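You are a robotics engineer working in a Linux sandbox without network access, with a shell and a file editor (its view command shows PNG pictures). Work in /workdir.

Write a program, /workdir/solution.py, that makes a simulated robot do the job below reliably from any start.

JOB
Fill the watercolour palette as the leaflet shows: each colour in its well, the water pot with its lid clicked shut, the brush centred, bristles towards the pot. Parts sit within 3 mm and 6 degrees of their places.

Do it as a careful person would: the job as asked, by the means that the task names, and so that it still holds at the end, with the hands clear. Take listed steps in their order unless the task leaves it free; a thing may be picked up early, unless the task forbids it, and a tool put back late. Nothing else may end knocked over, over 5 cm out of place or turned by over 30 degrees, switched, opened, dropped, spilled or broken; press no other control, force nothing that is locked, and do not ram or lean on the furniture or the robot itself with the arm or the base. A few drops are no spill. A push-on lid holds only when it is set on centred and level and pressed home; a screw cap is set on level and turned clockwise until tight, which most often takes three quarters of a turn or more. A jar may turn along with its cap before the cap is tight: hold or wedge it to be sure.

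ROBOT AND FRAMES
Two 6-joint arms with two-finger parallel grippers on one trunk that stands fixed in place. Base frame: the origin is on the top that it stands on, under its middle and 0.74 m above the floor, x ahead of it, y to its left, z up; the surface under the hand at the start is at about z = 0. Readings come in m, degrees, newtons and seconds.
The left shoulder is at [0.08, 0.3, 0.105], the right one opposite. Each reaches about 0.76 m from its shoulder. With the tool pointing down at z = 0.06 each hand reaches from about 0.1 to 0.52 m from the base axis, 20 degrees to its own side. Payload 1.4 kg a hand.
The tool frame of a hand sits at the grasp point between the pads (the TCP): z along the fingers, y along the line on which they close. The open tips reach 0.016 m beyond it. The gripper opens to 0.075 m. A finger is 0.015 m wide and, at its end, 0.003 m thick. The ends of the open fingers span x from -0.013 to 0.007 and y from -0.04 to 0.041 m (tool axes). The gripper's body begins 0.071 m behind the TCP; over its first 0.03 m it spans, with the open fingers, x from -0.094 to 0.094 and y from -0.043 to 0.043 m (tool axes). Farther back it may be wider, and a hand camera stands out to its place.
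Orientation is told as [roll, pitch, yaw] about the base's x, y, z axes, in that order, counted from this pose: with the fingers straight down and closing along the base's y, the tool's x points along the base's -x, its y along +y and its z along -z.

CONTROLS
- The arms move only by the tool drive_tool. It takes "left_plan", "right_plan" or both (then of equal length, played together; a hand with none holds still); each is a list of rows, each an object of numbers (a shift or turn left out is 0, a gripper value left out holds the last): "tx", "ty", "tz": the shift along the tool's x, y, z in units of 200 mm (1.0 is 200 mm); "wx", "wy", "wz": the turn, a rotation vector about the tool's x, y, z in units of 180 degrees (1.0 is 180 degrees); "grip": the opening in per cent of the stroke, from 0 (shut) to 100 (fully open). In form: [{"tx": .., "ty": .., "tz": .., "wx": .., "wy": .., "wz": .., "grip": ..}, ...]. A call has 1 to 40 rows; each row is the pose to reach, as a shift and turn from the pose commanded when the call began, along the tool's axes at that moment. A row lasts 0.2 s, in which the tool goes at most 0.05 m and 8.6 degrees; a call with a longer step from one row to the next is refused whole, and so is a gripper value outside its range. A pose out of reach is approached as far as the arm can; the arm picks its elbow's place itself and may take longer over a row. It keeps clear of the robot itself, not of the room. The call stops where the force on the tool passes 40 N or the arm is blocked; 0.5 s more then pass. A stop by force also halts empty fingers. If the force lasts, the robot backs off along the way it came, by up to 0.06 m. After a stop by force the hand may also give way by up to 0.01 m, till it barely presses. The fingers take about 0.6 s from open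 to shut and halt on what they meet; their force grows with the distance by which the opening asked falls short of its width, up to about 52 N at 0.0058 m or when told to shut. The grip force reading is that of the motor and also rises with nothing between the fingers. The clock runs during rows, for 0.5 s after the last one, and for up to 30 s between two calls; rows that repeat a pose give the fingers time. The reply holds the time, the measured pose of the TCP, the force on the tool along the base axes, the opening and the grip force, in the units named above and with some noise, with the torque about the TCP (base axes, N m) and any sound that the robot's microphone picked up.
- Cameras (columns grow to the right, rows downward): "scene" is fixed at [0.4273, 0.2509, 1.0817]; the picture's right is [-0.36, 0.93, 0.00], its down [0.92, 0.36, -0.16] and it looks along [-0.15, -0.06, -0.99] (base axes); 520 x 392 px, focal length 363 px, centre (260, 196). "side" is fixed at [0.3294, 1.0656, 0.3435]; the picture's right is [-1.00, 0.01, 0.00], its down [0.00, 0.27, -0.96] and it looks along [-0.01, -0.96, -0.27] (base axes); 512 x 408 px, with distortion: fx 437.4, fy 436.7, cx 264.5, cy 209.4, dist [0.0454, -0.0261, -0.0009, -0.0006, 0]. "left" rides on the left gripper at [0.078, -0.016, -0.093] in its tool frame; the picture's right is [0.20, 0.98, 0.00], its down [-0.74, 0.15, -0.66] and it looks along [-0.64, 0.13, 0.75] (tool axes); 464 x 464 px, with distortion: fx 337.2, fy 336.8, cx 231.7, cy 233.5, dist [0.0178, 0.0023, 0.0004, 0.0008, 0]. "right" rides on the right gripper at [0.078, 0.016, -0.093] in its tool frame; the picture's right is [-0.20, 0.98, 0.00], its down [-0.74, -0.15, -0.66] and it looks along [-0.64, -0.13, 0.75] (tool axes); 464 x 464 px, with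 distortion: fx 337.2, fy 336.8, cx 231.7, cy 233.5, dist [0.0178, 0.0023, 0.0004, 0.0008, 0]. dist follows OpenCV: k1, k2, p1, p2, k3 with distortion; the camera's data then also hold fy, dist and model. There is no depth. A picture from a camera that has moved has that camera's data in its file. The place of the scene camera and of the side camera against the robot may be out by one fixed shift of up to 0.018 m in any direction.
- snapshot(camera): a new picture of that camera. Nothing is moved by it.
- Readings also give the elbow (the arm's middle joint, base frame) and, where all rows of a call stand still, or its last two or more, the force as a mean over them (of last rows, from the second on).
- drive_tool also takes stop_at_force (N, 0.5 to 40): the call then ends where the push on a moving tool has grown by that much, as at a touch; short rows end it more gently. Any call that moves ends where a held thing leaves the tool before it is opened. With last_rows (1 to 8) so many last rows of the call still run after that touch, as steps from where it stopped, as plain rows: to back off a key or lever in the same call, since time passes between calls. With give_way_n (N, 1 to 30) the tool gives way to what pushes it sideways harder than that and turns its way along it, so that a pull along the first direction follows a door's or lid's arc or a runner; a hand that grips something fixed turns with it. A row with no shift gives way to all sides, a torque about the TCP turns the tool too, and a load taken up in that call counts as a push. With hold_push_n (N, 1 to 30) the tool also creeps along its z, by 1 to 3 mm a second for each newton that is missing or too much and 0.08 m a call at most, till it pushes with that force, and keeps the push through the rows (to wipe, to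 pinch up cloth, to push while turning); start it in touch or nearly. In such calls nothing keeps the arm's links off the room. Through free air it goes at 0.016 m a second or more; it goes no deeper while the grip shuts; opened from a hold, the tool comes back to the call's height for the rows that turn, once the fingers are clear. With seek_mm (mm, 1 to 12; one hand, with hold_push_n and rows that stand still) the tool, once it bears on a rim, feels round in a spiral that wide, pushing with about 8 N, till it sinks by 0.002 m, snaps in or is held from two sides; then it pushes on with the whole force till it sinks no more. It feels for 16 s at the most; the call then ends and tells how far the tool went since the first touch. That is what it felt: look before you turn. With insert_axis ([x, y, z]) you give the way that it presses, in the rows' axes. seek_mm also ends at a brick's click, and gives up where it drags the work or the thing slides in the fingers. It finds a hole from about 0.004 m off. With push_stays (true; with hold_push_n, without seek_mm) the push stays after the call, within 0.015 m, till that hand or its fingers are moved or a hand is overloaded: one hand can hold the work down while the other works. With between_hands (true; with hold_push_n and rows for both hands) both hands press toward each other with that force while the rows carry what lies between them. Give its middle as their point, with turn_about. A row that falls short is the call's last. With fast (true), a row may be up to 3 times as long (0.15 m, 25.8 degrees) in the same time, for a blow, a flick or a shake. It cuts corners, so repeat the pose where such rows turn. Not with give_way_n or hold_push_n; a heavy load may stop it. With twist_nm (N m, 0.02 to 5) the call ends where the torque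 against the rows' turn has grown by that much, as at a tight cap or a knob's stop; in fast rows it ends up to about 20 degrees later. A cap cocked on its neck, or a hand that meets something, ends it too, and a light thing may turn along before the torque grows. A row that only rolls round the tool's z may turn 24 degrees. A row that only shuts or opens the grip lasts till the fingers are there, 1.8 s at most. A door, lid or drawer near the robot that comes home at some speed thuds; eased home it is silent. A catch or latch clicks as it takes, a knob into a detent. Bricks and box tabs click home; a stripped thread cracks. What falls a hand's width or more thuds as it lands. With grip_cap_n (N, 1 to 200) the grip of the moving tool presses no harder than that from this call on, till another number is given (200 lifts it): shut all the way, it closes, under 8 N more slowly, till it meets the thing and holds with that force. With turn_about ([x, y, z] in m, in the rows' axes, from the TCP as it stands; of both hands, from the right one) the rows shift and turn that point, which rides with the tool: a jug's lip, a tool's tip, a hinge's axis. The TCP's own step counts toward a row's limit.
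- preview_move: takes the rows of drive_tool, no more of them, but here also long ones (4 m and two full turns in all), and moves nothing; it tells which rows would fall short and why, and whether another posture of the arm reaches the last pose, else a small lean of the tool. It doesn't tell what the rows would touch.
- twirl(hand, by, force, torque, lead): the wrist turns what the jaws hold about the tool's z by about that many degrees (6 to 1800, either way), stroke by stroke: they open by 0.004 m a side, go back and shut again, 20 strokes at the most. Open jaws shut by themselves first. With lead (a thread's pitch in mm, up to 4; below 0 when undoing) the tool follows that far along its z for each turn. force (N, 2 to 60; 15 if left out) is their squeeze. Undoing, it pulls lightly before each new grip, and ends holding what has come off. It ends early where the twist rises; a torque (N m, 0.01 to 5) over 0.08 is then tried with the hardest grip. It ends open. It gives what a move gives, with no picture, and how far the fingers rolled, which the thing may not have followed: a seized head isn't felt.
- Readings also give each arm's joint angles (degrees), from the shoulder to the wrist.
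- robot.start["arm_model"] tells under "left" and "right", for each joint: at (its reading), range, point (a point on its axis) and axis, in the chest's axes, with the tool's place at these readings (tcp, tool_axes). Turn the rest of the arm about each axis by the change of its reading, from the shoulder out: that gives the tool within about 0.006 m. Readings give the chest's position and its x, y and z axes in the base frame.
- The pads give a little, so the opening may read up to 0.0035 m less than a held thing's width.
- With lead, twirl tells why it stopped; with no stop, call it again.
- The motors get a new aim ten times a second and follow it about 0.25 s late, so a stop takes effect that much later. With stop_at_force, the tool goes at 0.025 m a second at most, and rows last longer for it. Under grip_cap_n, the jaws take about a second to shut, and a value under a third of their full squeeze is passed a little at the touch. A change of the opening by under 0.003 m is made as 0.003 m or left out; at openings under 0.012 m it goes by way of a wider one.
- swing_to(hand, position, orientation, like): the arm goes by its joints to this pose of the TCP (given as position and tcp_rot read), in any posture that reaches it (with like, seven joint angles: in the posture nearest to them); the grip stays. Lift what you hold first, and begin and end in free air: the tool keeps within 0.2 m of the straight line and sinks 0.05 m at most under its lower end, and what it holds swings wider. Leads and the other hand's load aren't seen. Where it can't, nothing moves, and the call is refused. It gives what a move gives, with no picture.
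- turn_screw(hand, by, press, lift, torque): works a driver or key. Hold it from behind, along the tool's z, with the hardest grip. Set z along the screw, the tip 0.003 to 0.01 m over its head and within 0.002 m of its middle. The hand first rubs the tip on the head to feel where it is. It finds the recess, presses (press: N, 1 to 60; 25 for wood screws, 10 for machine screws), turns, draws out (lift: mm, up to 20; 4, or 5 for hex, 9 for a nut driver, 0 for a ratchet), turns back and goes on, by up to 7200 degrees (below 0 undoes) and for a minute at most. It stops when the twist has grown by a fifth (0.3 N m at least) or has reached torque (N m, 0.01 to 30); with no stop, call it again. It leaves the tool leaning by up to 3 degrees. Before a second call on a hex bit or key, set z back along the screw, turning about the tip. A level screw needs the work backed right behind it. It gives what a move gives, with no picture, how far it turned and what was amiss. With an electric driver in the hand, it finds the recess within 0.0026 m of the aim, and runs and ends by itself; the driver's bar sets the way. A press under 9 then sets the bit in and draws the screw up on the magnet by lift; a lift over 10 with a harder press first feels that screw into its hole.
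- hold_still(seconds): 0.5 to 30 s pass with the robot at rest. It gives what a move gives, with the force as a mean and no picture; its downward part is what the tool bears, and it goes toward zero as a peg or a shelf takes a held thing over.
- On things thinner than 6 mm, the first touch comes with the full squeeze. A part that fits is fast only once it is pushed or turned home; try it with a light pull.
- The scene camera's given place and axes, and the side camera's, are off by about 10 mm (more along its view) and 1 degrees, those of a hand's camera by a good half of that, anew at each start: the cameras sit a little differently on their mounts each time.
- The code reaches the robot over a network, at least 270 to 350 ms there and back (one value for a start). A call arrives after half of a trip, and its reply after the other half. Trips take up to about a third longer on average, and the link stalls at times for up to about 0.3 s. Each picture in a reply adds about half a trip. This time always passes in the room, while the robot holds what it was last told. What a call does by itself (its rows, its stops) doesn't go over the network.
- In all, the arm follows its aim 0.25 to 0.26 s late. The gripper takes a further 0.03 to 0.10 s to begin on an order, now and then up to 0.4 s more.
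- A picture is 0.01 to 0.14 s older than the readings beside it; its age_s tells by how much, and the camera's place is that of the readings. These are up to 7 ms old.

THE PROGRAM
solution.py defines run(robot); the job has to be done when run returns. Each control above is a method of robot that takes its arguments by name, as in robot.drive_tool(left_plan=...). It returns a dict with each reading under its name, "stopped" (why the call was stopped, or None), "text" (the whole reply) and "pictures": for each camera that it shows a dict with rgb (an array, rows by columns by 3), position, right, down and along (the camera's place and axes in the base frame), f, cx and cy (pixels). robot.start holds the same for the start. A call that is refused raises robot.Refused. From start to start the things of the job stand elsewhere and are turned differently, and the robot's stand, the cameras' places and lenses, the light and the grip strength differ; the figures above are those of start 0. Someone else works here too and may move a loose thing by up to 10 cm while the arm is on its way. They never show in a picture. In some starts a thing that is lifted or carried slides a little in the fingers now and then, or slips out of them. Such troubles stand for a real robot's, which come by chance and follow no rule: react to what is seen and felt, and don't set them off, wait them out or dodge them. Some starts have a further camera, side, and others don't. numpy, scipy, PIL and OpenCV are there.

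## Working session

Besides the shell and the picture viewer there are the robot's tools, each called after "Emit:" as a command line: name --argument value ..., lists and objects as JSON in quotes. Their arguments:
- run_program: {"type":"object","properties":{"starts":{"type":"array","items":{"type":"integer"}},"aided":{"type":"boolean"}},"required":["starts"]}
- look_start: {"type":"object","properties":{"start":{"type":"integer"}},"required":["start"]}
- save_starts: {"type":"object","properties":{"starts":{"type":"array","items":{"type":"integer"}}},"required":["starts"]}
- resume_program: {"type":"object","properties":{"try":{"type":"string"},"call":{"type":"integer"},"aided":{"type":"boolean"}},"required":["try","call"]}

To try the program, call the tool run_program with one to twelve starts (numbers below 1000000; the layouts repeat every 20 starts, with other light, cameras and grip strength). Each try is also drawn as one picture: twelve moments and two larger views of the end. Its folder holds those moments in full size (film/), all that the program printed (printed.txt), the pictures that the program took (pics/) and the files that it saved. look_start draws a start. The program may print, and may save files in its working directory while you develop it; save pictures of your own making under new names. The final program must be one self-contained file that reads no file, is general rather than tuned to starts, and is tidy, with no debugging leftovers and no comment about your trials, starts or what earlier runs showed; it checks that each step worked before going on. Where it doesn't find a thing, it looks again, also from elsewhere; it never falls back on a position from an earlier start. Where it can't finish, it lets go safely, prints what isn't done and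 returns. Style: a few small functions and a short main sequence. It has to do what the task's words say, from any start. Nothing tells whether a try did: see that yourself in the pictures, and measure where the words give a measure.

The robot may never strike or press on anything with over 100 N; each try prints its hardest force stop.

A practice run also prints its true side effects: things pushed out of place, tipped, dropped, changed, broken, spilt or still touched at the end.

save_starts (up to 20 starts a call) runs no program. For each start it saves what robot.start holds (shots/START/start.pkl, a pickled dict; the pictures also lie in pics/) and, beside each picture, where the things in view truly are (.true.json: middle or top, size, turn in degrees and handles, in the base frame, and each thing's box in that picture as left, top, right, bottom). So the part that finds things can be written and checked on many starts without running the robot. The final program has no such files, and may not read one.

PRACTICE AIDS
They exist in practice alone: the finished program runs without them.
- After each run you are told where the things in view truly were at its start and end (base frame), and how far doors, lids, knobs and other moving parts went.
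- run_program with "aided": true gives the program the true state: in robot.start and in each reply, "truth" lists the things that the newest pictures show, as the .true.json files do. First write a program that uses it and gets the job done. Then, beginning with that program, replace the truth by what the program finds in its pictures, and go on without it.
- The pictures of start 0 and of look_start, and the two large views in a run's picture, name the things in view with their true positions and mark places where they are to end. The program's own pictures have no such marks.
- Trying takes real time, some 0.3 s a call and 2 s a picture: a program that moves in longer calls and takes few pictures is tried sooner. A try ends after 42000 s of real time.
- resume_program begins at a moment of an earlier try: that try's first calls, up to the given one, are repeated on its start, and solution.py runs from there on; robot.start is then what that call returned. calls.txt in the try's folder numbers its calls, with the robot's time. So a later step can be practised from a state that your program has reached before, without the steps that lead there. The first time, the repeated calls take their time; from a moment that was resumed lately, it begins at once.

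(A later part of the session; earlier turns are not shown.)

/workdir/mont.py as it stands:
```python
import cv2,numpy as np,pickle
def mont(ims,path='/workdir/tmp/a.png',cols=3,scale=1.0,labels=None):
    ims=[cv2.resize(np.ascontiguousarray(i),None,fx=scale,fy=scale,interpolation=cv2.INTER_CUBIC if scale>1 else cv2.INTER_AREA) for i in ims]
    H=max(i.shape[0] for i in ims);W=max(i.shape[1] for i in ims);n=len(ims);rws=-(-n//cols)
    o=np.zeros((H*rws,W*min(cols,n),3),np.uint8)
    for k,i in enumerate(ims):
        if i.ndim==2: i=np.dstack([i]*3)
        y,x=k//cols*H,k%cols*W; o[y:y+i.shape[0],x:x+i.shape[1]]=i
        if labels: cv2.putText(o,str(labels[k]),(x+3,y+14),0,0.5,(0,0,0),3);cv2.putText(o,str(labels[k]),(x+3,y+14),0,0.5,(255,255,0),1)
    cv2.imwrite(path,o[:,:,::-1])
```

```bash
cd /workdir; cat src/k_handle.py; cat dev.py x8.py; cat s.py g.py w.py; cat lib.py
```

```text
# ---------------------------------------------------------------- handling the parts

GRIP_FORCE = 15  # N


def as_planned(planned, goal):
    """A pose that has been corrected by sight, as long as it is near the one that was found to be clear."""
    if norm(between(planned, goal) / np.repeat([15 * MM, 10 * DEG], 3)) > 1:
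        raise Trouble('things lie otherwise than they seemed')
    return goal


def close_in(bench, part, aim, opening):
    """Bring the open fingers round a part, by sight as far as it shows well."""
    arm, planned = bench.arm, part.pose @ inv(aim)
    bench.grasps_tried.append(planned)
    bench.travel(backed(planned, 0.03), opening)
    bench.check_loose(part, arm.look())
    for distance in (0.008, 0, 0):
        arm.settle(backed(as_planned(planned, part.pose @ inv(aim)), distance))
        bench.follows(part, arm.look())
        if norm(between(arm.tool, part.pose @ inv(aim))[:3]) < 1.6 * MM:
            break


def take(bench, part, roll):
    """Look at a part from above, grip it and lift it."""
    arm = bench.arm
    bench.check_loose(part, bench.view(part.pose[:3, 3], part.distance, roll, opening=55 * MM))
    aim, grasp, opening = choose_grasp(bench, part)
    close_in(bench, part, aim, opening)
    arm.grip(0, GRIP_FORCE)
    seen = inv(arm.tool) @ part.pose
    squared = turn(np.cross(seen[:3, :3] @ grasp[1, :3], Y)) @ seen[:3, :3]
    bench.held, bench.grasp = part, pose(squared, seen[:3, 3] - Y * apply(seen, part.handle)[1])
    bench.misses, arm.heard = 0, ''
    if not bench.feel_grip():
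        arm.grip(opening)
    arm.glide([backed(arm.tool, 0.02)], 8 * MM)
    bench.check_held(part, arm.look())


def let_go(bench):
    arm = bench.arm
    arm.grip(arm.opening + 8 * MM)
    part = bench.release()
    arm.glide([backed(arm.tool, 0.012), backed(arm.tool, 0.03)], 6 * MM)
    return part


def insert(bench, part, path):
    """Carry the held part over its place, line it up by sight, lead it in and let go if it has gone down."""
    arm = bench.arm

    def tool_at(T):
        return bench.palette.pose @ T @ inv(bench.grasp)

    planned = tool_at(path[0])
    bench.travel(backed(planned, 0.015))
    for _ in range(4):
        picture = arm.look()
        bench.check_held(part, picture)
        bench.check_palette(picture)
        if norm(between(bench.palette.pose @ path[0], part.pose)[:3] * [1, 1, 0.6]) < 1.3 * MM:
            break
        arm.settle(as_planned(planned, tool_at(path[0])))
    bench.ways_tried.append(path[0])
    bench.misses += 1
    arm.glide([tool_at(T) for T in path[1:]], 1.5 * MM)
    height = (arm.tool @ bench.grasp - bench.palette.pose @ part.place)[2, 3]
    print('   height', round(height / MM, 1))  # dev
    if height > part.depth:
        arm.glide([tool_at(path[0])], 3 * MM)
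        raise Trouble(f'the {part.name} did not go in')
    let_go(bench)


def set_down(bench):
    """Put the held part on a free place, to be looked for and taken anew."""
    _, T = best_way_down(bench, bench.held, bench.grasp)
    if T is None:
        raise Trouble(f'there is no place to set the {bench.held.name} down')
    bench.travel(backed(T @ inv(bench.grasp), 0.02))
    bench.arm.glide([shift(height * MM * Z) @ T @ inv(bench.grasp) for height in (8, -1)], 3 * MM)
    let_go(bench).lose()
    bench.unsure = True


def empty_hand(bench):
    """Set down whatever is still held, on the spot if there is no better place."""
    if bench.feel_grip() and not works(set_down, bench) and bench.feel_grip():
        tool = bench.arm.tool
        works(bench.arm.glide, [shift(-apply(tool @ bench.grasp, bench.held.hulls[0])[:, 2].min() * Z) @ tool], 3 * MM)
        let_go(bench).lose()


def sits(bench, part, picture):
    """Whether a picture shows the part in its place."""
    picture.blockers, part.pose = [], bench.palette.pose @ part.place
    if not steep(part, picture.eye) or picture.shows(apply(part.pose, part.hulls[0] / 2)).mean() < 0.7:
        return False
    bench.check_palette(picture)
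    home = part.pose = bench.palette.pose @ part.place
    if not bench.sees(part, picture, (2, 2, 1.5, 4, 4, 3)):
        return False
    off = inv(home) @ part.pose
    print('home?', part.name, (between(home, part.pose) / np.repeat([MM, DEG], 3)).round(1))  # dev
    aligned = part.axis @ off[:3, :3] @ part.axis > np.cos(5 * DEG)
    return aligned and norm(off[:2, 3]) < part.play and abs(off[2, 3]) < 3 * MM


def is_home(bench, part, picture):
    """Whether the part sits in its place, by this picture or else by one from above."""
    place = apply(bench.palette.pose, part.place[:3, 3])
    return sits(bench, part, picture) or sits(bench, part, bench.view(place, part.distance))


def press_home(bench, lid):
    """Press on the middle of the lid with the shut fingers, ever harder, until it is heard to snap."""
    arm, top, solids = bench.arm, apply(lid.pose, 6 * MM * Z), bench.solids(lid)

    def costs(T):
        yield abs(np.arccos(-T[2, 2]) / DEG - 8) / 5
        yield strain(arm, [backed(T, 0.03), T], 0, solids)

    stances = [stance(top, lean, roll) for lean, roll in grid((1, 8, 16, 24), range(-90, 91, 30))]
    _, T = cheapest([pose(R, top) @ shift(-TIP) for R in stances], costs)
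    if T is None:
        raise Trouble('the lid cannot be reached')
    bench.travel(backed(T, 0.03), 0)
    bench.check_loose(lid, arm.look())
    T = shift(apply(lid.pose, 6 * MM * Z) - top) @ T
    arm.settle(backed(T, 4 * MM))
    for force in range(8, 45, 5):
        pressing = works(arm.lean_on, T, TIP, force)
        lid.done = 'snap' in arm.heard
        print('press', force, arm.reply['left_ft_force'], arm.heard)  # dev
        if lid.done or not pressing or arm.reply['left_ft_force'][2] > 31:
            break
    arm.lean_on(T, TIP, 0)
    arm.glide([backed(T, 0.03)], 6 * MM)


def next_to_take(bench, part):
    """A stray part that lies on the part's place, else the part itself."""
    place = apply(bench.palette.pose @ part.place, wire(part.hulls[0], 6 * MM))
    strays = [other for other in bench.parts if other is not part and not other.done]
    in_the_way = (other for other in strays for solid in other.solids() if solid.distance(place).min() < 2 * MM)
    return next(in_the_way, part)


def attempt(bench, part, roll):
    """Take a part and put it in its place, or down where it is easier to take."""
    if not bench.held:
        take(bench, next_to_take(bench, part), roll)
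    cost, path = best_way_in(bench, part, bench.grasp)
    print('way in', round(cost, 1))  # dev
    if bench.held is not part or cost + 15 * bench.misses > TOO_HARD:
        return set_down(bench)
    insert(bench, part, path)
    if not is_home(bench, part, bench.arm.look()):
        raise Trouble(f'the {part.name} does not sit in its place')
    part.done = not isinstance(part, Lid)
    for _ in range(2):
        if not part.done:
            press_home(bench, part)


def fit_in(bench, part):
    """Keep at a part until it is in its place, looking round anew whenever something has gone astray."""
    bench.grasps_tried, bench.ways_tried, searches = [], [], 0
    for roll in (0, 70, -70) * 4:
        bench.feel_grip()
        if part.pose is None or bench.unsure:
            works(take_stock, bench)
        if part.pose is None:
            searches += 1
        else:
            works(attempt, bench, part, roll)
        if part.done or searches == 2:
            break
    works(empty_hand, bench)


def inspect(bench):
    """Look over the parts that were put in, and take note of any that are mixed up or no longer sit there."""
    *pans, pot, lid, brush = bench.parts
    picture = bench.view(apply(bench.palette.pose, np.mean(WELLS, 0) * MM), 0.18)
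    bench.check_palette(picture)
    placed = [(pan, pan.pose) for pan in pans if pan.done]
    costs = [[pan.mismatch(picture, T) - 0.5 * (pan is other) for other, T in placed] for pan, _ in placed]
    print('colours', np.diag(costs).round(1))  # dev
    for (pan, _), index in zip(placed, linear_sum_assignment(np.reshape(costs, (len(placed),) * 2))[1]):
        pan.done, pan.pose = pan is placed[index][0], placed[index][1]
    for part in pans + [pot] * (not lid.done) + [brush]:
        part.done = part.done and is_home(bench, part, picture)


# ---------------------------------------------------------------- the job

def works(step, *arguments):
    """Whether a step goes through without trouble."""
    try:
        step(*arguments)
        return True
    except Trouble as trouble:
        print(f'{step.__name__}: {trouble}')
        return False


def fill(bench, parts, rounds):
    """Put parts in their places in their order, and go over them again until all are seen to sit there."""
    *_, pot, lid, _ = bench.parts
    for _ in range(rounds):
        for part in parts:
            if not part.done and (part is not lid or pot.done):
                fit_in(bench, part)
        if works(inspect, bench) and all(part.done for part in parts):
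            break


def run(robot):
    bench = Bench(robot)
    if any(works(get_ready, bench) for _ in range(3)):
        fill(bench, bench.parts[:len(PAINTS)], 2)
        fill(bench, bench.parts, 3)
        works(bench.travel, ASIDE[1])
    missing = [part.name for part in bench.parts if not part.done]
    print(f'Not done: {", ".join(missing)}' if missing else 'The palette is filled.')


# ================= development only
import pickle, time
LOG=[]; TRUTH={}
def mmdeg(v): return (v*np.repeat([1000,57.296],3)).round(1)
np.set_printoptions(precision=1,suppress=True,linewidth=170)
_look=Arm.look
def look(arm):
    p=_look(arm)
    p.entry=dict(tag=sys._getframe(1).f_code.co_name,q=arm.angles,jpg=cv2.imencode('.png',p.raw)[1],pose=p.pose,focal=p.focal,centre=p.centre,distortion=p.distortion,opening=arm.opening,tool=arm.tool,fits=[],t=arm.reply['t'],truth=dict(TRUTH))
    LOG.append(p.entry); return p
Arm.look=look
import sys
_init=Picture.__init__
def init(self,data): _init(self,data); self.raw=data['rgb']
Picture.__init__=init
_spot=Bench.spot
def spot(bench,thing,picture,*a,**k):
    before=thing.pose; T,sc=_spot(bench,thing,picture,*a,**k)
    if hasattr(picture,'entry'):
        rows,at,n=picture.trace(thing.outline,T); picture.entry['fits'].append(dict(name=thing.name,T=T,score=sc,px=at[picture.shows(apply(T,rows[:,:3]))],before=before))
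    if VERBOSE: print(f'   #{len(LOG)-1} {sys._getframe(1).f_code.co_name} {thing.name} {sc:.2f}',mmdeg(between(before,T)) if before is not None else '', 'in palette' if hasattr(thing,"place") and norm(between(bench.palette.pose@thing.place,T)[:3])<0.03 else '',(between(bench.palette.pose@thing.place,T)[:3]*1000) if hasattr(thing,"place") and norm(between(bench.palette.pose@thing.place,T)[:3])<0.03 else '')
    return T,sc
Bench.spot=spot
VERBOSE=True
class Spy:
    def __init__(s,robot): s._r=robot; s.start=robot.start; s.Refused=robot.Refused; s.note(robot.start)
    def note(s,r):
        for t in r.get('truth') or []: TRUTH[t['name']]=t
    def __getattr__(s,name):
        f=getattr(s._r,name)
        def g(**k):
            r=f(**k); s.note(r)
            if r.get('stopped'): print('   STOPPED',name,r['stopped'])
            if r.get('heard'): print('   SOUND',r['heard'],r['t'])
            if 'out of reach' in r['text']: print('   SHORT',[l for l in r['text'].split('\n') if 'out of reach' in l][0][:200])
            return r
        return g
def true_name(n): return {'water pot':'steel water pot','lid':'teal pot lid','brush':'wash brush'}.get(n,n.replace(' pan',' watercolour pan'))
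def true_error(part):
    p,t=TRUTH['beech palette'],TRUTH[true_name(part.name)]
    P=level(np.r_[p['centre'][:2],0.029],p['yaw']*DEG)@part.place
    return (apply(inv(P),np.array(t['centre']))*1000).round(1),t['tilt'],(t['yaw']-p['yaw']+90)%180-90
MOVES=[]
_play=Arm.play
def play(arm,postures,*a,**k):
    q0=arm.angles; a0=arm.chain.inverse(arm.aim); tag=sys._getframe(1).f_code.co_name
    try: return _play(arm,postures,*a,**k)
    finally: MOVES.append(dict(tag=tag,q0=q0,a0=a0,postures=np.array(postures),q1=arm.angles,f=arm.reply['left_ft_force'],look=len(LOG),t=arm.reply['t'],opening=arm.opening))
Arm.play=play
def dump(): pickle.dump(dict(looks=LOG,moves=MOVES),open('log.pkl','wb'))
import builtins, traceback
LINES=[]
def print(*a):
    s=' '.join(str(x) for x in a); LINES.append(s)
_run,_fit_in=run,fit_in
BENCH=[]
def fit_in(bench, part):
    BENCH[:]=[bench]
    _fit_in(bench, part)
    try: e=true_error(part)
    except KeyError: e=''
    print('==', part.name, part.done, 't', bench.arm.reply['t'], 'cpu', round(time.process_time()), e)
def run(robot):
    try: _run(Spy(robot))
    except Exception: print(traceback.format_exc())
    finally:
        dump(); open('log.txt','w').write('\n'.join(LINES)+'\n')
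        builtins.print('\n'.join([l for l in LINES if not l.startswith(('   ','==','take','way in','home?','press','calib','palette','board','leaflet','offsets','stock','colours'))][-6:])[:700])
import sys,glob,re,itertools
for d in sorted(glob.glob(f'/workdir/runs/{sys.argv[1]}_start*'),key=lambda d:int(d.split('start')[1])):
    L=open(d+'/log.txt').read().split('\n'); out=[]; look=0
    for l in L:
        m=re.match(r'   #(\d+)',l)
        if m: look=m.group(1)
        if re.match(r'(\w+: |Traceback|Not done|The pal)',l): out.append((re.sub(r'\(left hand\)|; the commanded.*|attempt: (the )?| \(the readings.*','',l)[:70],look))
    print(d.split('/')[-1], ' | '.join(f"{k} #{g[0][1]}"+(f' x{len(g)}' if len(g)>1 else '') for k,g in ((k,list(g)) for k,g in itertools.groupby(out,key=lambda x:x[0]))))
import sys,re
run,lo,hi=sys.argv[1],int(sys.argv[2]),int(sys.argv[3]); look=0
for l in open(f'/workdir/runs/{run}/log.txt'):
    m=re.match(r'   #(\d+)',l)
    if m: look=int(m.group(1))
    if lo<=look<=hi and not l.startswith(('palette ','board ','leaflet ','calib','stock {}')): print(re.sub(r'\s+',' ',l.rstrip())[:150],end=' ' if False else '\n')
"""python3 w.py RUN 'start:look,...' cols scale [crop]"""
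from v import *
import functools
load=functools.lru_cache(None)(load)
def tile(run,i,k,crop):
    l=load(run)['looks'][i]; im=cv2.imdecode(l['jpg'],1); im=cv2.resize(im,None,fx=k,fy=k,interpolation=cv2.INTER_CUBIC if k>1 else cv2.INTER_AREA)
    for f,col in zip(l['fits'],[(0,255,0),(0,0,255),(255,0,255)]*30):
        for u in (f['px']+0.5)*k-0.5: cv2.circle(im,tuple((u*16).round().astype(int)),11,col,-1,cv2.LINE_AA,4)
    if crop: im=im[int(crop[1]*k):int(crop[3]*k),int(crop[0]*k):int(crop[2]*k)]
    return im,f"{run[9:]}:{i} {l['tag'][:6]} "+' '.join(f"{f['name'][:3]} {f['score']:.2f}" for f in l['fits'][:2])
if __name__=='__main__':
    a=sys.argv; crop=eval(a[5]) if len(a)>5 else None
    T=[tile(f'{a[1]}_start{x.split(":")[0]}',int(x.split(':')[1]),float(a[4]),crop) for x in a[2].split(',')]
    mont([t[0] for t in T],cols=int(a[3]),labels=[t[1] for t in T],scale=1)
import glob,pickle,sys,time
from truthlib import *
from mont import mont
for f in sorted(glob.glob('/workdir/src/[a-y]_*.py')): exec(compile(open(f).read(),f,'exec'))
np.set_printoptions(precision=2,suppress=True,linewidth=170)
class FakeRobot:
    def __init__(s,n): s.start=start(n)
def overlay(pic,items,crop=None,scale=2):
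    im=cv2.resize(np.clip(pic.rgb,0,255).astype(np.uint8),None,fx=scale,fy=scale,interpolation=cv2.INTER_CUBIC)
    for outline,T,col in items:
        rows,at,n=pic.trace(outline,T); seen=pic.shows(apply(T,rows[:,:3]))
        for u in (at[seen]+0.5)*scale-0.5: cv2.circle(im,tuple((u*16).round().astype(int)),14,col,-1,cv2.LINE_AA,4)
    if crop is not None:
        c,h=crop; c=(np.clip(pic.pixels(c),h,np.array(pic.rgb.shape[1::-1])-h)*scale).astype(int); h=int(h*scale); im=im[c[1]-h:c[1]+h,c[0]-h:c[0]+h]
    return im
def pic_of(l):
    p=Picture.__new__(Picture); p.rgb=l['rgb'].astype(np.float32); p.focal=l['focal']; p.centre=l['centre']; p.distortion=np.array(l['distortion']); p.pose=l['pose']
    p.blockers=[]; p.hand=[Solid(apply(l['tool'],h)) for h in hand_hulls(l['opening'])]; return p
def mmdeg(v): return v*np.repeat([1000,57.296],3)
from v import load
def pic(l):
    d=dict(l); d['rgb']=cv2.GaussianBlur(cv2.imdecode(l['jpg'],1).astype(np.float32),(0,0),0.7); return pic_of(d)
PARTS={p.name:p for p in all_parts()}
```

```bash
cd /workdir; cat t61.py; echo ------; cat t59.py; echo -----; cat v.py; python3 s.py 020 | cut -c1-900; grep -h SHORT runs/020_*/log.txt | sort | uniq -c | sort -rn | head -5; nproc
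```

```text
from lib import *
B=PARTS['brush']
rows=[]
for d in sorted(glob.glob('runs/01[89]_start*'))+['runs/020_start77']:
    run=d.split('/')[-1]; L=load(run); out=[]
    if run=='019_start27': continue
    for i,l in enumerate(L['looks']):
        fb=[f for f in l['fits'] if f['name']=='brush']; fp=[f for f in l['fits'] if f['name']=='palette']
        if not fb or not fp or l['tag'] not in('attempt','view'): continue
        P=fp[-1]['T']; home=P@B.place
        if norm(fb[0]['T'][:3,3]-home[:3,3])>0.012: continue
        p=pic(l); t=l['truth']
        if t:
            TP=level(np.r_[t['beech palette']['centre'][:2],0.029],t['beech palette']['yaw']*DEG)@B.place
            true=apply(inv(TP),np.array(t['wash brush']['centre']))*1000
        else: true=np.zeros(3)
        free=between(home,fb[0]['T'])[:3]*1000
        F,s=p.fit(B,home,(4,0.5,0.3,0.3,0.3,0.5),P[:3,:3]); tight=between(home,F)[:3]*1000
        eye=apply(inv(home),p.eye)*1000
        print(run,i,l['tag'][:3],'true',true.round(1),'free',(free).round(1),'tight',round(tight[0],1),round(s,2),'eye',eye.round(0))
        if t: rows.append((l['tag']=='view',free[0]-true[0],tight[0]-true[0]))
R=np.array(rows)
for v in (0,1): r=R[R[:,0]==v][:,1:]; print(v,len(r),r.mean(0),r.std(0),np.abs(r).max(0))
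------
from lib import *
from multiprocessing import Pool
pal=Palette(all_parts())
def find(p,P):
    guesses=[shift((x,y,0))@about(P[:3,3],yaw*DEG*Z)@P for x,y,yaw in grid(*[np.arange(-60,61,15)*MM]*2,(-4,0,4))]
    return p.search(pal,guesses,0.025,(20,20,20,4,4,4),tries=8)
def job(d):
    run=d.split('/')[-1]; L=load(run); k0=1 if '020' in run else 0; out=[]; rng=np.random.default_rng(1); t0=time.time()
    P0=level((0.375,0.163,PALETTE_TOP),-135*DEG)
    if run[-2:] in('77',): P0=level((0.32,0.194,PALETTE_TOP),38*DEG)
    if run[-2:] in('35',): P0=level((0.375,0.175,PALETTE_TOP),-125*DEG)
    for k in range(k0,k0+7):
        p=pic(L['looks'][k]); R,s0=find(p,P0); bad=0
        for i in range(2):
            a=rng.uniform(0,7); P=shift(np.array([np.cos(a),np.sin(a),0])*0.05)@about(P0[:3,3],rng.normal()*1.5*DEG*Z)@P0
            F,s=find(p,P); bad+=norm(F[:3,3]-R[:3,3])>0.004
        alias=max(p.fit(pal,R@shift(x*36*MM*X),(20,20,20,4,4,4))[1] for x in(-1,1))
        out.append(f'{s0:.2f}/{alias:.2f}'+'!'*int(bad))
    return run,' '.join(out),round(time.time()-t0)
if __name__=='__main__':
    for r in Pool(2).imap(job,sorted(glob.glob('runs/020_start*'))+sorted(glob.glob('runs/019_start*'))): print(*r,flush=True)
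-----
import sys,glob,pickle,cv2,numpy as np
from mont import mont
def load(run): return pickle.load(open(glob.glob(f'/workdir/runs/{run}/log.pkl')[0],'rb'))
def show(run,idx,cols=4,scale=0.8,crop=None):
    L=load(run); L=L['looks'] if isinstance(L,dict) else L; ims=[];lab=[]
    for i in idx:
        l=L[i]; im=cv2.imdecode(l['jpg'],1); k=max(scale,1); im=cv2.resize(im,None,fx=k,fy=k,interpolation=cv2.INTER_CUBIC)
        for f,col in zip(l['fits'],[(0,255,0),(0,0,255),(255,0,255),(0,255,255)]*30):
            for u in (f['px']+0.5)*k-0.5: cv2.circle(im,tuple((u*16).round().astype(int)),13,col,-1,cv2.LINE_AA,4)
        if crop: im=im[int(crop[1]*k):int(crop[3]*k),int(crop[0]*k):int(crop[2]*k)]
        ims.append(im); lab.append(f"{i} {l['tag']} "+' '.join(f"{f['name'][:4]} {f['score']:.2f}" for f in l['fits'][:3]))
    mont(ims,cols=cols,labels=lab,scale=min(scale,1))
if __name__=='__main__':
    a=sys.argv; idx=eval('np.r_['+a[2]+']'); show(a[1],idx,int(a[3]) if len(a)>3 else 4,float(a[4]) if len(a)>4 else 0.8,eval(a[5]) if len(a)>5 else None)
020_start60 things lie otherwise than they seemed #82 | purple pan did not go in #117 | black pan did not go in #153 x2 | The palette is filled. #196
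020_start62 pink pan did not go in #70 | black pan did not go in #116 | water pot does not sit in its place #133 | The palette is filled. #164
020_start63 orange pan does not sit in its place #55 | The palette is filled. #172
020_start65 white pan is not where it was #51 x2 | white pan does not sit in its place #106 | white pan is not where it was #107 x2 | arm did not get where it was sent #174 | white pan is not where it was #175 | white pan is not between the fingers #222 x2 | white pan is not where it was #273 | white pan is not between the fingers #294 | yellow pan is not between the fingers #304 | green pan did not go in #378 | The palette is filled. #455
020_start66 get_ready: the hand does not see the palette well enough #0 | get_ready: swing_to was refused: it found no way there; nothing moved #0 x2 | Not done: white pan, yellow pan, orange pan, red pan, pink pan, purple #0
020_start67 white pan did not go in #52 x2 | arm did not get where it was sent #55 x10 | set_down: the arm did not get where it was sent #55 | glide: the arm did not get where it was sent #55 | empty_hand: the arm did not get where it was sent #55 | orange pan did not go in #71 x3 | there is no way to take the red pan #113 x24 | blue pan is not where it was #146 | brown pan did not go in #232 | arm did not get where it was sent #234 | palette is not where it was #307 x12 | arm did not get where it was sent #326 | palette is not where it was #386 | white pan did not go in #389 | palette is not where it was #392 | white pan did not go in #394 | palette is not where it was #423 x5 | there is no way to take the red pan #450 x24 | palette is not where it was #480 x3 | white pan did not go in #497 x2 | palette is not where it was #528 | white pan did not go in #531 x2 | palette is not where it
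020_start69 white pan did not go in #39 x2 | arm did not get where it was sent #41 x10 | set_down: the arm did not get where it was sent #41 | glide: the arm did not get where it was sent #41 | empty_hand: the arm did not get where it was sent #41 | purple pan does not sit in its place #84 | purple pan is not where it was #86 x3 | things lie otherwise than they seemed #185 | palette is not where it was #192 x21 | purple pan is not where it was #442 x2 | there is no way to take the purple pan #481 x10 | palette is not where it was #499 x12 | there is no way to take the purple pan #526 x2 | purple pan is not where it was #528 | things lie otherwise than they seemed #548 | purple pan is not where it was #550 x3 | there is no way to take the purple pan #614 x5 | water pot did not go in #625 | palette is not where it was #626 x5 | water pot did not go in #635 x2 | palette is not where it was 
020_start71 white pan did not go in #30 x2 | lid did not go in #155 | brush does not sit in its place #170 | brush is not between the fingers #175 | The palette is filled. #191
020_start73 water pot does not sit in its place #135 x2 | stopped in row 1 : the held thing left the tool #150 | The palette is filled. #184
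020_start74 orange pan did not go in #57 | red pan did not go in #102 | pink pan did not go in #112 x6 | palette is not where it was #182 x4 | stopped in row 25 : the held thing left the tool #225 | green pan did not go in #266 | black pan did not go in #309 x5 | palette is not where it was #341 x3 | stopped in row 18 : the held thing left the tool #343 | palette is not where it was #367 | pink pan did not go in #376 x2 | palette is not where it was #380 x3 | take_stock: stopped in row 40 : the held thing left the tool #384 | pink pan is not between the fingers #384 | stopped in row 9 : the held thing left the tool #442 | pink pan did not go in #464 x2 | palette is not where it was #468 x2 | black pan did not go in #495 x2 | palette is not where it was #499 | black pan did not go in #502 x6 | pink pan did not go in #571 x2 | palette is not where it was #575 | pink pan did not go in #577 
020_start77 things lie otherwise than they seemed #145 | brush does not sit in its place #157 x3 | Not done: brush #221
020_start79 The palette is filled. #153
      1    SHORT left hand out of reach, approached as far as the arm can: row 5 (row 5: the arm would meet the robot's body; short by 0.004 m and 1.0 degrees)
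      1    SHORT left hand out of reach, approached as far as the arm can: row 4 (row 4: the arm would meet the robot's body; short by 0.004 m and 1.0 degrees)
2
```

```bash
cd /workdir; python3 g.py 020_start65 0 60 | cut -c1-330; grep -n '^stock' runs/020_start65/log.txt | cut -c1-250
```

```text
offsets mount 0.7823605938725287
offsets [-0. -0.4 -0.6 -3.5 -1.8 -2. ] 0.0005858126169167163
stock {'white pan': 5.6, 'yellow pan': 9.8, 'orange pan': 7.4, 'red pan': 4.6, 'pink pan': 6.2, 'purple pan': 4.0, 'blue pan': 4.5, 'green pan': 2.6, 
 #26 sees white pan 0.80 [ 1.6 -2.2 -0.2 -0.9 0.2 -0.3]
 mismatch 0.6
take white pan 52.2 (1, -65, (-10, 0), 0, 20)
way in inf
stock {'white pan': 10.3, 'brush': 6.2}
 #51 sees white pan 0.26 [ 1.8 0.3 2.5 6.5 -4.1 4.2]
 mismatch 0.1
attempt: the white pan is not where it was
stock {'white pan': 11.6}
16:stock {'white pan': 5.6, 'yellow pan': 9.8, 'orange pan': 7.4, 'red pan': 4.6, 'pink pan': 6.2, 'purple pan': 4.0, 'blue pan': 4.5, 'green pan': 2.6, 'brown pan': 5.4, 'black pan': 3.9, 'water pot': 6.0, 'lid': 7.2, 'brush': 6.8}
24:stock {'white pan': 10.3, 'brush': 6.2}
31:stock {'white pan': 11.6}
41:stock {'white pan': 11.1}
73:stock {'white pan': 12.9}
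83:stock {'white pan': 11.4}
94:stock {'white pan': 11.7}
102:stock {'white pan': 11.4}
108:stock {'white pan': 11.4}
115:stock {'white pan': 11.4}
136:stock {'white pan': 4.3, 'yellow pan': 8.5}
407:stock {'white pan': 5.0}
```

```bash
cd /workdir; python3 g.py 020_start71 159 191 | cut -c1-150; python3 w.py 020 '71:161,71:162,71:163,71:165,71:166,71:168' 3 1
```

```text
 #159 check_palette palette 0.77 [-0.4 -0.1 -0.6 -0.1 0. 0. ]
 #159 sees lid 0.65 [-0.3 0.9 0.1 -1.7 0.6 -0. ] in palette [-0.3 0.9 0.1]
 mismatch 1.1
home? lid [-0.3 0.9 0.1 -0.4 0.1 -0. ]
 #160 sees lid 0.61 [ 1. -0.4 -0.5 -1.8 0.8 -0. ] in palette [ 0.7 0.5 -0.4]
 mismatch 0.9
press 8 [1.0, -1.9, 8.0]
press 13 [0.1, 0.5, 10.1]
press 18 [0.6, -2.1, 17.0]
 SOUND snap 1009.3
press 23 [-0.1, -0.3, 19.2] snap
== lid True t 1015.9 cpu 126
 #161 sees brush 0.71 [ 6.3 0.3 -1.6 0. 0.1 -0.2]
 mismatch 0.7
take brush 6.5 (1, 0, (0, 0), 0, 20)
 #162 sees brush 0.68 [ 1.7 -0.1 -0.3 -0. -9.5 0.8]
 mismatch 0.5
 #163 sees brush 0.61 [ 3.2 -0.4 -0.1 0. 0.6 -0. ]
 mismatch 1.3
 #164 sees brush 0.63 [ 2.3 0.3 -0. 0. 2. -0.1]
 mismatch 1.6
 #165 sees brush 0.64 [ 2.2 0.1 0.3 -0. 1.4 -0.2]
 mismatch 1.7
 #166 check_held brush 0.69 [ 0.4 -0.2 0.1 -0. 1.1 0.3]
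way in 6.1
 #167 check_held brush 0.62 [ 0.2 -0.1 -1.5 0. 0.4 0. ]
 #167 check_palette palette 0.73 [ 1.8 -0.7 -1.8 0.1 0.1 -0.4]
 #168 check_held brush 0.61 [ 0.1 -0.1 -0.8 0. 0.5 -0.1] in palette [-0.4 -0.5 16.2]
 #168 check_palette palette 0.67 [-0.8 0.6 0.2 0.1 0.1 0. ]
 height 0.3
 #169 check_palette palette 0.64 [-0.4 -0.8 -0. -0.2 0. 0.2]
 #169 sees brush 0.68 [ 2.4 0.1 -2.1 0. -3.5 0.1] in palette [ 2.4 0.1 -2.1]
 mismatch 0.6
home? brush [ 2.4 0.1 -2.1 -0.3 -0.2 0.1]
 #170 check_palette palette 0.68 [ 0.7 0.1 0.5 -0.3 0. -0.2]
 #170 sees brush 0.79 [10.8 1.3 -3.3 0. -3.1 -1. ] in palette [10.8 1.3 -3.3]
 mismatch 0.6
home? brush [10.8 1.3 -3.3 -0. -0.2 -1. ]
attempt: the brush does not sit in its place
 #171 sees brush 0.73 [-1.3 0.6 4.8 -0. -0.7 0.4] in palette [9.5 1.9 1.4]
 mismatch 0.8
take brush 12.4 (0, 0, (0, 0), 0, 20)
 #172 sees brush 0.77 [ 1.6 -0.2 -2.1 -0. -0.9 0.3] in palette [11.1 1.7 -0.7]
 mismatch 0.6
 #173 sees brush 0.68 [ 0.2 -0.5 -0.3 0. -1.2 0.2] in palette [11.3 1.3 -1. ]
 mismatch 0.6
 #174 sees brush 0.62 [ 0. 0.3 0.3 0. -0.9 0. ] in palette [11.3 1.6 -0.7]
 mismatch 1.1
 #175 sees brush 0.64 [-0.5 -0.2 0.1 0. -1.4 -0. ] in palette [10.9 1.4 -0.6]
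 mismatch 0.6
attempt: the brush is not between the fingers
stock {'brush': 5.6}
 #178 sees brush 0.69 [-1.4 -0.9 1.5 -0. 2.6 0.9] in palette [10.1 -0.3 -0.8]
 mismatch 0.6
take brush 14.1 (1, 0, (0, 0), 0, 20)
 #179 sees brush 0.71 [-0.7 0.2 -2.4 0. 1.6 -0.1] in palette [ 9.5 -0.1 -3.2]
 mismatch 0.8
 #180 sees brush 0.58 [ 0.4 -0.3 -0.6 -0. 2.2 -0.2] in palette [ 9.8 -0.4 -3.7]
 mismatch 1.5
 #181 sees brush 0.52 [ 0.1 -0.1 0.3 0. 2.1 0. ] in palette [10. -0.5 -3.4]
 mismatch 2.1
 #182 check_held brush 0.75 [ 0.8 -0.3 1.2 0. 1.3 -0. ] in palette [10.6 0.4 18.4]
way in 9.5
 #183 check_held brush 0.79 [ 0. 0. 0.2 -0. 0.1 -0. ]
 #183 check_palette palette 0.67 [ 0.4 -0.8 -0.5 0.2 0.1 -0. ]
 #184 check_held brush 0.76 [-0.1 0.1 0.1 0. 0.4 -0.2] in palette [-0.4 -1.3 16.8]
 #184 check_palette palette 0.67 [ 0.2 0.2 -0. 0.1 0.1 0. ]
 #185 check_held brush 0.78 [-0. -0. -0.1 0. 0.1 -0. ] in palette [ 0.1 -1. 16.5]
 #185 check_palette palette 0.65 [ 0.5 0.5 -0.1 -0. 0.1 -0.1]
 #186 check_held brush 0.75 [ 0.1 0. 0.1 0. -0.3 0. ] in palette [-0.6 0.2 17.5]
 #186 check_palette palette 0.67 [-0.7 -0.2 0.2 0.1 -0. 0. ]
 height 0.3
 #187 check_palette palette 0.67 [ 0.5 -0.5 -0.2 -0.3 0. 0. ]
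 #187 sees brush 0.72 [-0.4 -0.6 -1.6 0. 1.2 -0.2] in palette [-0.4 -0.6 -1.6]
 mismatch 0.5
home? brush [-0.4 -0.6 -1.6 -0.2 -0.3 -0.2]
== brush True t 1151.6 cpu 133
 #188 check_palette palette 0.68 [ 0.1 0. 0.4 -0.3 -0.1 0.1]
colours [-0.1 0.9 1.2 -0. 0.1 0.1 -0.3 0.3 0.4 1.5]
 #189 check_palette palette 0.67 [-1.5 -0.2 -0.9 0.2 -0.1 0.2]
 #189 sees white pan 0.88 [-1.7 0.9 -0.8 -1.4 0.8 1.3] in palette [-1.7 0.9 -0.8]
 mismatch 0.1
home? white pan [-1.7 0.9 -0.8 -0.1 -0.1 1.3]
 #189 check_palette palette 0.69 [ 1.5 0.2 0.9 -0.2 0. -0.2]
 #189 sees yellow pan 0.66 [-0.6 0.3 -0.4 0.8 2. 0.1] in palette [-0.6 0.3 -0.4]
 mismatch 1.4
home? yellow pan [-0.6 0.3 -0.4 0.1 -0.2 0.1]
 #189 check_palette palette 0.69 [ 0. 0. 0. -0. -0. 0.]
 #189 sees orange pan 0.69 [-0.6 0.3 -0.1 0.8 2.1 -0.1] in palette [-0.6 0.3 -0.1]
 mismatch 1.7
home? orange pan [-0.6 0.3 -0.1 0.1 -0.2 -0.1]
 #189 check_palette palette 0.69 [-0. 0. 0. -0. -0. -0.]
 #189 sees red pan 0.73 [-0.3 -0.4 0.6 0.5 0.5 0.1] in palette [-0.3 -0.4 0.6]
 mismatch 0.5
home? red pan [-0.3 -0.4 0.6 0.1 -0.2 0.1]
 #189 check_palette palette 0.68 [ 0. 0. -0. -0. 0. -0.]
 #189 sees pink pan 0.80 [ 0. -0. 0.9 0.4 -0.8 -0.4] in palette [ 0. -0. 0.9]
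 mismatch 0.6
home? pink pan [ 0. -0. 0.9 0.1 -0.2 -0.4]
 #189 check_palette palette 0.68 [-0. -0. 0. -0. -0. -0.]
 #189 sees purple pan 0.72 [-0.4 0.4 0. 0.5 0.7 -0.8] in palette [-0.4 0.4 0. ]
 mismatch 0.6
home? purple pan [-0.4 0.4 0. 0.1 -0.2 -0.8]
 #189 check_palette palette 0.69 [ 0. -0. 0. 0. -0. -0.]
 #189 sees blue pan 0.71 [-0.4 0.3 -0.2 1. 0.8 -0.5] in palette [-0.4 0.3 -0.2]
 mismatch 0.2
home? blue pan [-0.4 0.3 -0.2 0.1 -0.2 -0.5]
 #189 check_palette palette 0.68 [ 0. -0. -0. 0. 0. 0.]
 #189 sees green pan 0.71 [-0.6 -0.1 -0.9 2. 2.7 -0.3] in palette [-0.6 -0.1 -0.9]
 mismatch 0.9
home? green pan [-0.6 -0.1 -0.9 0.1 -0.2 -0.3]
 #189 check_palette palette 0.68 [ 0. 0. -0. 0. 0. 0.]
 #189 sees brown pan 0.75 [ 0.1 -0.6 1. 0.3 0.5 -0.1] in palette [ 0.1 -0.6 1. ]
 mismatch 0.9
home? brown pan [ 0.1 -0.6 1. 0.1 -0.2 -0.1]
 #190 check_palette palette 0.76 [ 0.2 0.8 0.9 0.1 -0.2 -0.1]
 #190 sees black pan 0.66 [-0.4 0.9 -0.4 1.2 1.3 0.3] in palette [-0.4 0.9 -0.4]
 mismatch 0.1
home? black pan [-0.4 0.9 -0.4 0. 0. 0.3]
 #191 check_palette palette 0.66 [-1.6 -0.5 -0.8 -0. 0.2 0.3]
 #191 sees brush 0.75 [ 0.5 0.3 -0.6 0. -2.1 -1. ] in palette [ 0.5 0.3 -0.6]
 mismatch 0.6
home? brush [ 0.5 0.3 -0.6 0. -0.2 -1. ]
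The palette is filled.
```

View /workdir/tmp/a.png

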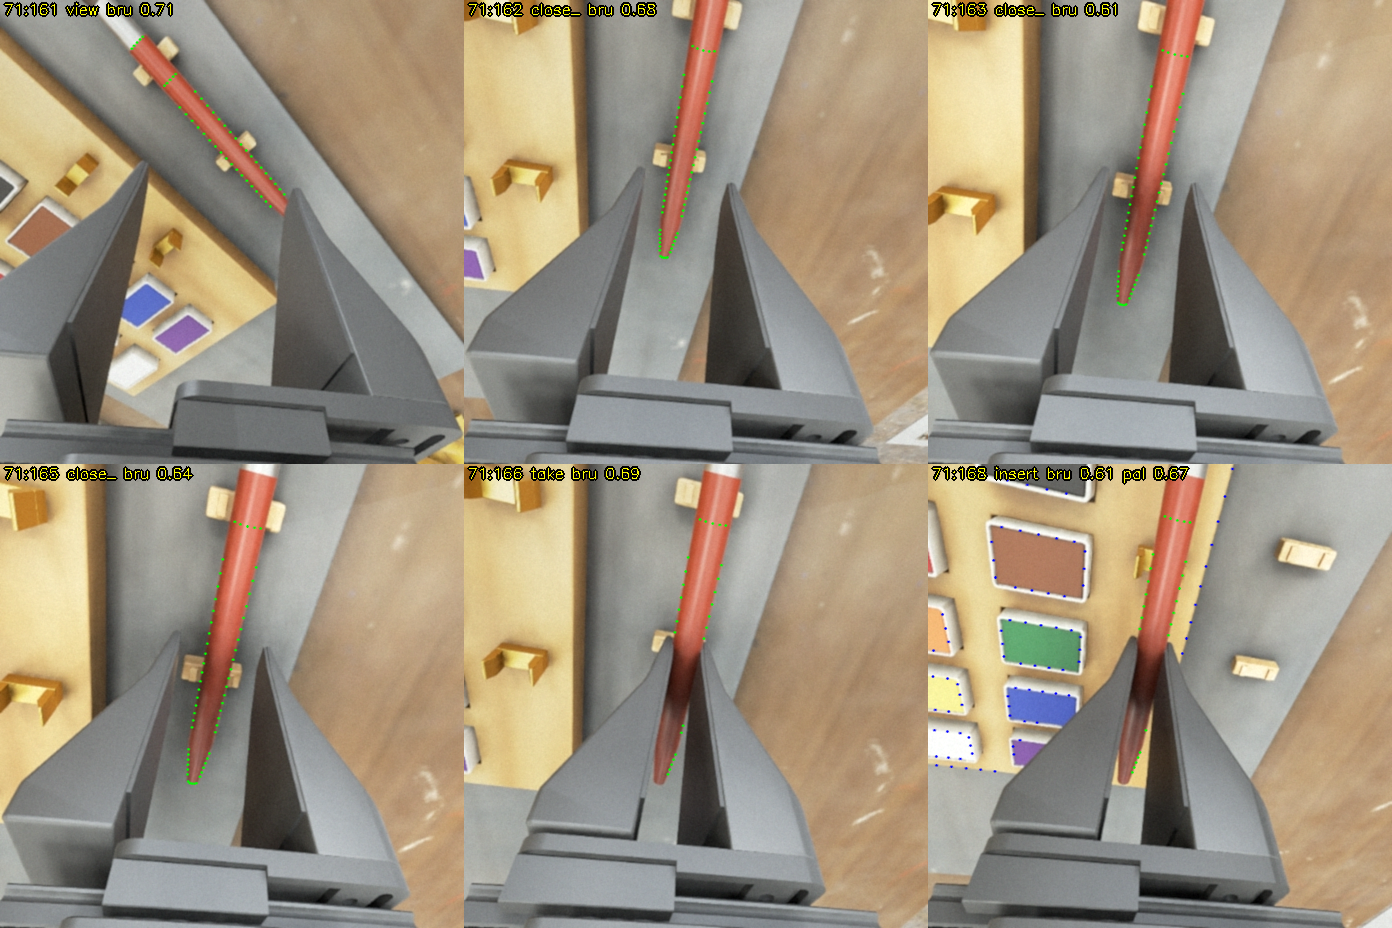

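```bash
cd /workdir; python3 t61.py | cut -c1-140 | tail -42
```

```text
018_start7 166 vie true [0.3 0.2 0.5] free [ 0.3  0.2 -0.2] tight 0.2 0.66 eye [ 41. -39. 182.]
019_start21 141 att true [0.  0.8 0.5] free [ 0.2 -0.3 -1. ] tight 0.3 0.68 eye [ 74.  20. 147.]
019_start21 145 vie true [0.  0.8 0.5] free [ 0.4  0.7 -0.5] tight 0.4 0.73 eye [ 56. -68. 169.]
019_start24 176 att true [-1.1  0.1  0.5] free [-0.6 -0.5 -1.4] tight -0.2 0.6 eye [ 65.  18. 137.]
019_start24 179 vie true [-1.1  0.1  0.5] free [ 0.   1.1 -1.1] tight -0.0 0.64 eye [ 52. -75. 170.]
019_start25 150 att true [-2.1  0.1  0.5] free [-1.7  0.4  1.1] tight -1.8 0.57 eye [ 72.  17. 138.]
019_start25 153 vie true [-2.1  0.1  0.5] free [-1.5  0.7  0.1] tight -1.7 0.72 eye [ 54. -67. 169.]
019_start28 154 att true [0.3 0.2 0.5] free [ 0.4 -0.4 -1.5] tight 0.9 0.61 eye [ 73.  13. 136.]
019_start28 158 vie true [0.3 0.2 0.5] free [0.9 0.2 0.2] tight 0.9 0.73 eye [ 56. -66. 171.]
019_start29 143 att true [0.  0.8 0.5] free [ 0.7 -0.  -0.6] tight 0.4 0.63 eye [ 73.  20. 137.]
019_start29 146 vie true [0.  0.8 0.5] free [ 0.6  0.6 -0.4] tight 0.5 0.71 eye [ 43. -42. 182.]
019_start30 145 att true [-2.1  0.1  0.5] free [-1.4 -0.2 -1.5] tight -1.1 0.58 eye [ 76.  21. 136.]
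019_start30 148 vie true [-2.1  0.1  0.5] free [-0.7  0.5  0.2] tight -0.9 0.67 eye [ 55. -70. 170.]
019_start31 191 att true [-1.4  0.8  0.5] free [-0.1  0.1  0.3] tight -0.9 0.51 eye [ 77.  20. 139.]
019_start31 194 vie true [-1.4  0.8  0.5] free [-0.6  0.1  1.2] tight -0.6 0.5 eye [ 53. -70. 170.]
019_start32 163 att true [-0.7  0.1  0.5] free [-0.7 -0.7 -0. ] tight -0.6 0.56 eye [ 81.  15. 147.]
019_start32 167 vie true [-0.7  0.1  0.5] free [-0.4 -0.2 -0.6] tight -0.4 0.7 eye [ 41. -43. 181.]
019_start35 163 att true [ 5.2 -0.4  0.5] free [ 4.1 -1.3 -5.4] tight 1.3 0.38 eye [ 82.  13. 148.]
019_start35 164 vie true [ 5.2 -0.4  0.5] free [ 6.1  0.2 -2. ] tight 1.4 0.36 eye [ 37. -49. 178.]
019_start35 172 att true [-2.9 -1.2  0.5] free [ 0.5 -0.5 -1.6] tight -0.3 0.62 eye [-86. -14. 153.]
019_start35 176 vie true [-2.9 -1.2  0.5] free [-1.6 -0.2 -0.8] tight -1.6 0.65 eye [ 39. -50. 179.]
019_start36 141 att true [2.1 0.1 0.5] free [ 1.3 -0.6  0.3] tight 1.2 0.61 eye [ 77.  11. 133.]
019_start36 144 vie true [2.1 0.1 0.5] free [ 1.5 -0.1 -0.2] tight 1.5 0.64 eye [ 41. -43. 181.]
019_start38 150 att true [0.7 0.1 0.5] free [-0.2 -0.3 -1.8] tight 0.3 0.56 eye [ 65.  16. 141.]
019_start38 153 vie true [0.7 0.1 0.5] free [ 0.6  0.8 -0.7] tight 0.5 0.61 eye [ 40. -42. 183.]
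020_start77 156 att true [0. 0. 0.] free [-2.3 -0.3  1.5] tight -2.7 0.66 eye [ 71.   7. 142.]
020_start77 157 vie true [0. 0. 0.] free [-1.4 -1.4 -1.2] tight -2.0 0.65 eye [-53.  68. 172.]
020_start77 168 att true [0. 0. 0.] free [-3.5 -0.4  0.6] tight -3.6 0.68 eye [ 67.   7. 143.]
020_start77 169 vie true [0. 0. 0.] free [-2.3 -1.2 -0.8] tight -3.3 0.64 eye [-54.  68. 171.]
020_start77 180 att true [0. 0. 0.] free [-3.3 -0.8 -1.2] tight -2.9 0.66 eye [ 64.   9. 137.]
020_start77 181 vie true [0. 0. 0.] free [-1.4 -1.4 -1.2] tight -2.4 0.68 eye [-55.  68. 171.]
020_start77 190 att true [0. 0. 0.] free [-0.6 -0.  -1.4] tight -1.4 0.61 eye [-85. -15. 143.]
020_start77 191 vie true [0. 0. 0.] free [-0.9 -2.7 -2.2] tight -2.7 0.57 eye [-67. 107. 162.]
020_start77 194 vie true [0. 0. 0.] free [-1.3 -1.4 -1.4] tight -2.4 0.68 eye [-55.  70. 174.]
020_start77 203 att true [0. 0. 0.] free [-0.3  0.2 -1.4] tight -1.1 0.58 eye [-83. -12. 144.]
020_start77 204 vie true [0. 0. 0.] free [-2.4 -0.8  0.4] tight -2.3 0.56 eye [-67. 107. 165.]
020_start77 207 vie true [0. 0. 0.] free [-2.1 -0.4  0.3] tight -2.0 0.67 eye [-55.  70. 173.]
020_start77 217 att true [0. 0. 0.] free [-0.9  0.7 -1.6] tight -1.9 0.61 eye [-82. -12. 144.]
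020_start77 218 vie true [0. 0. 0.] free [-1.2 -1.7 -1.7] tight -2.9 0.6 eye [-66. 107. 164.]
020_start77 221 vie true [0. 0. 0.] free [-1.6 -0.9 -1.8] tight -2.6 0.68 eye [-55.  71. 174.]
0 21 [0.39 0.26] [1.01 1.23] [3.36 3.87]
1 26 [0.53 0.31] [0.56 0.99] [1.77 3.74]
```

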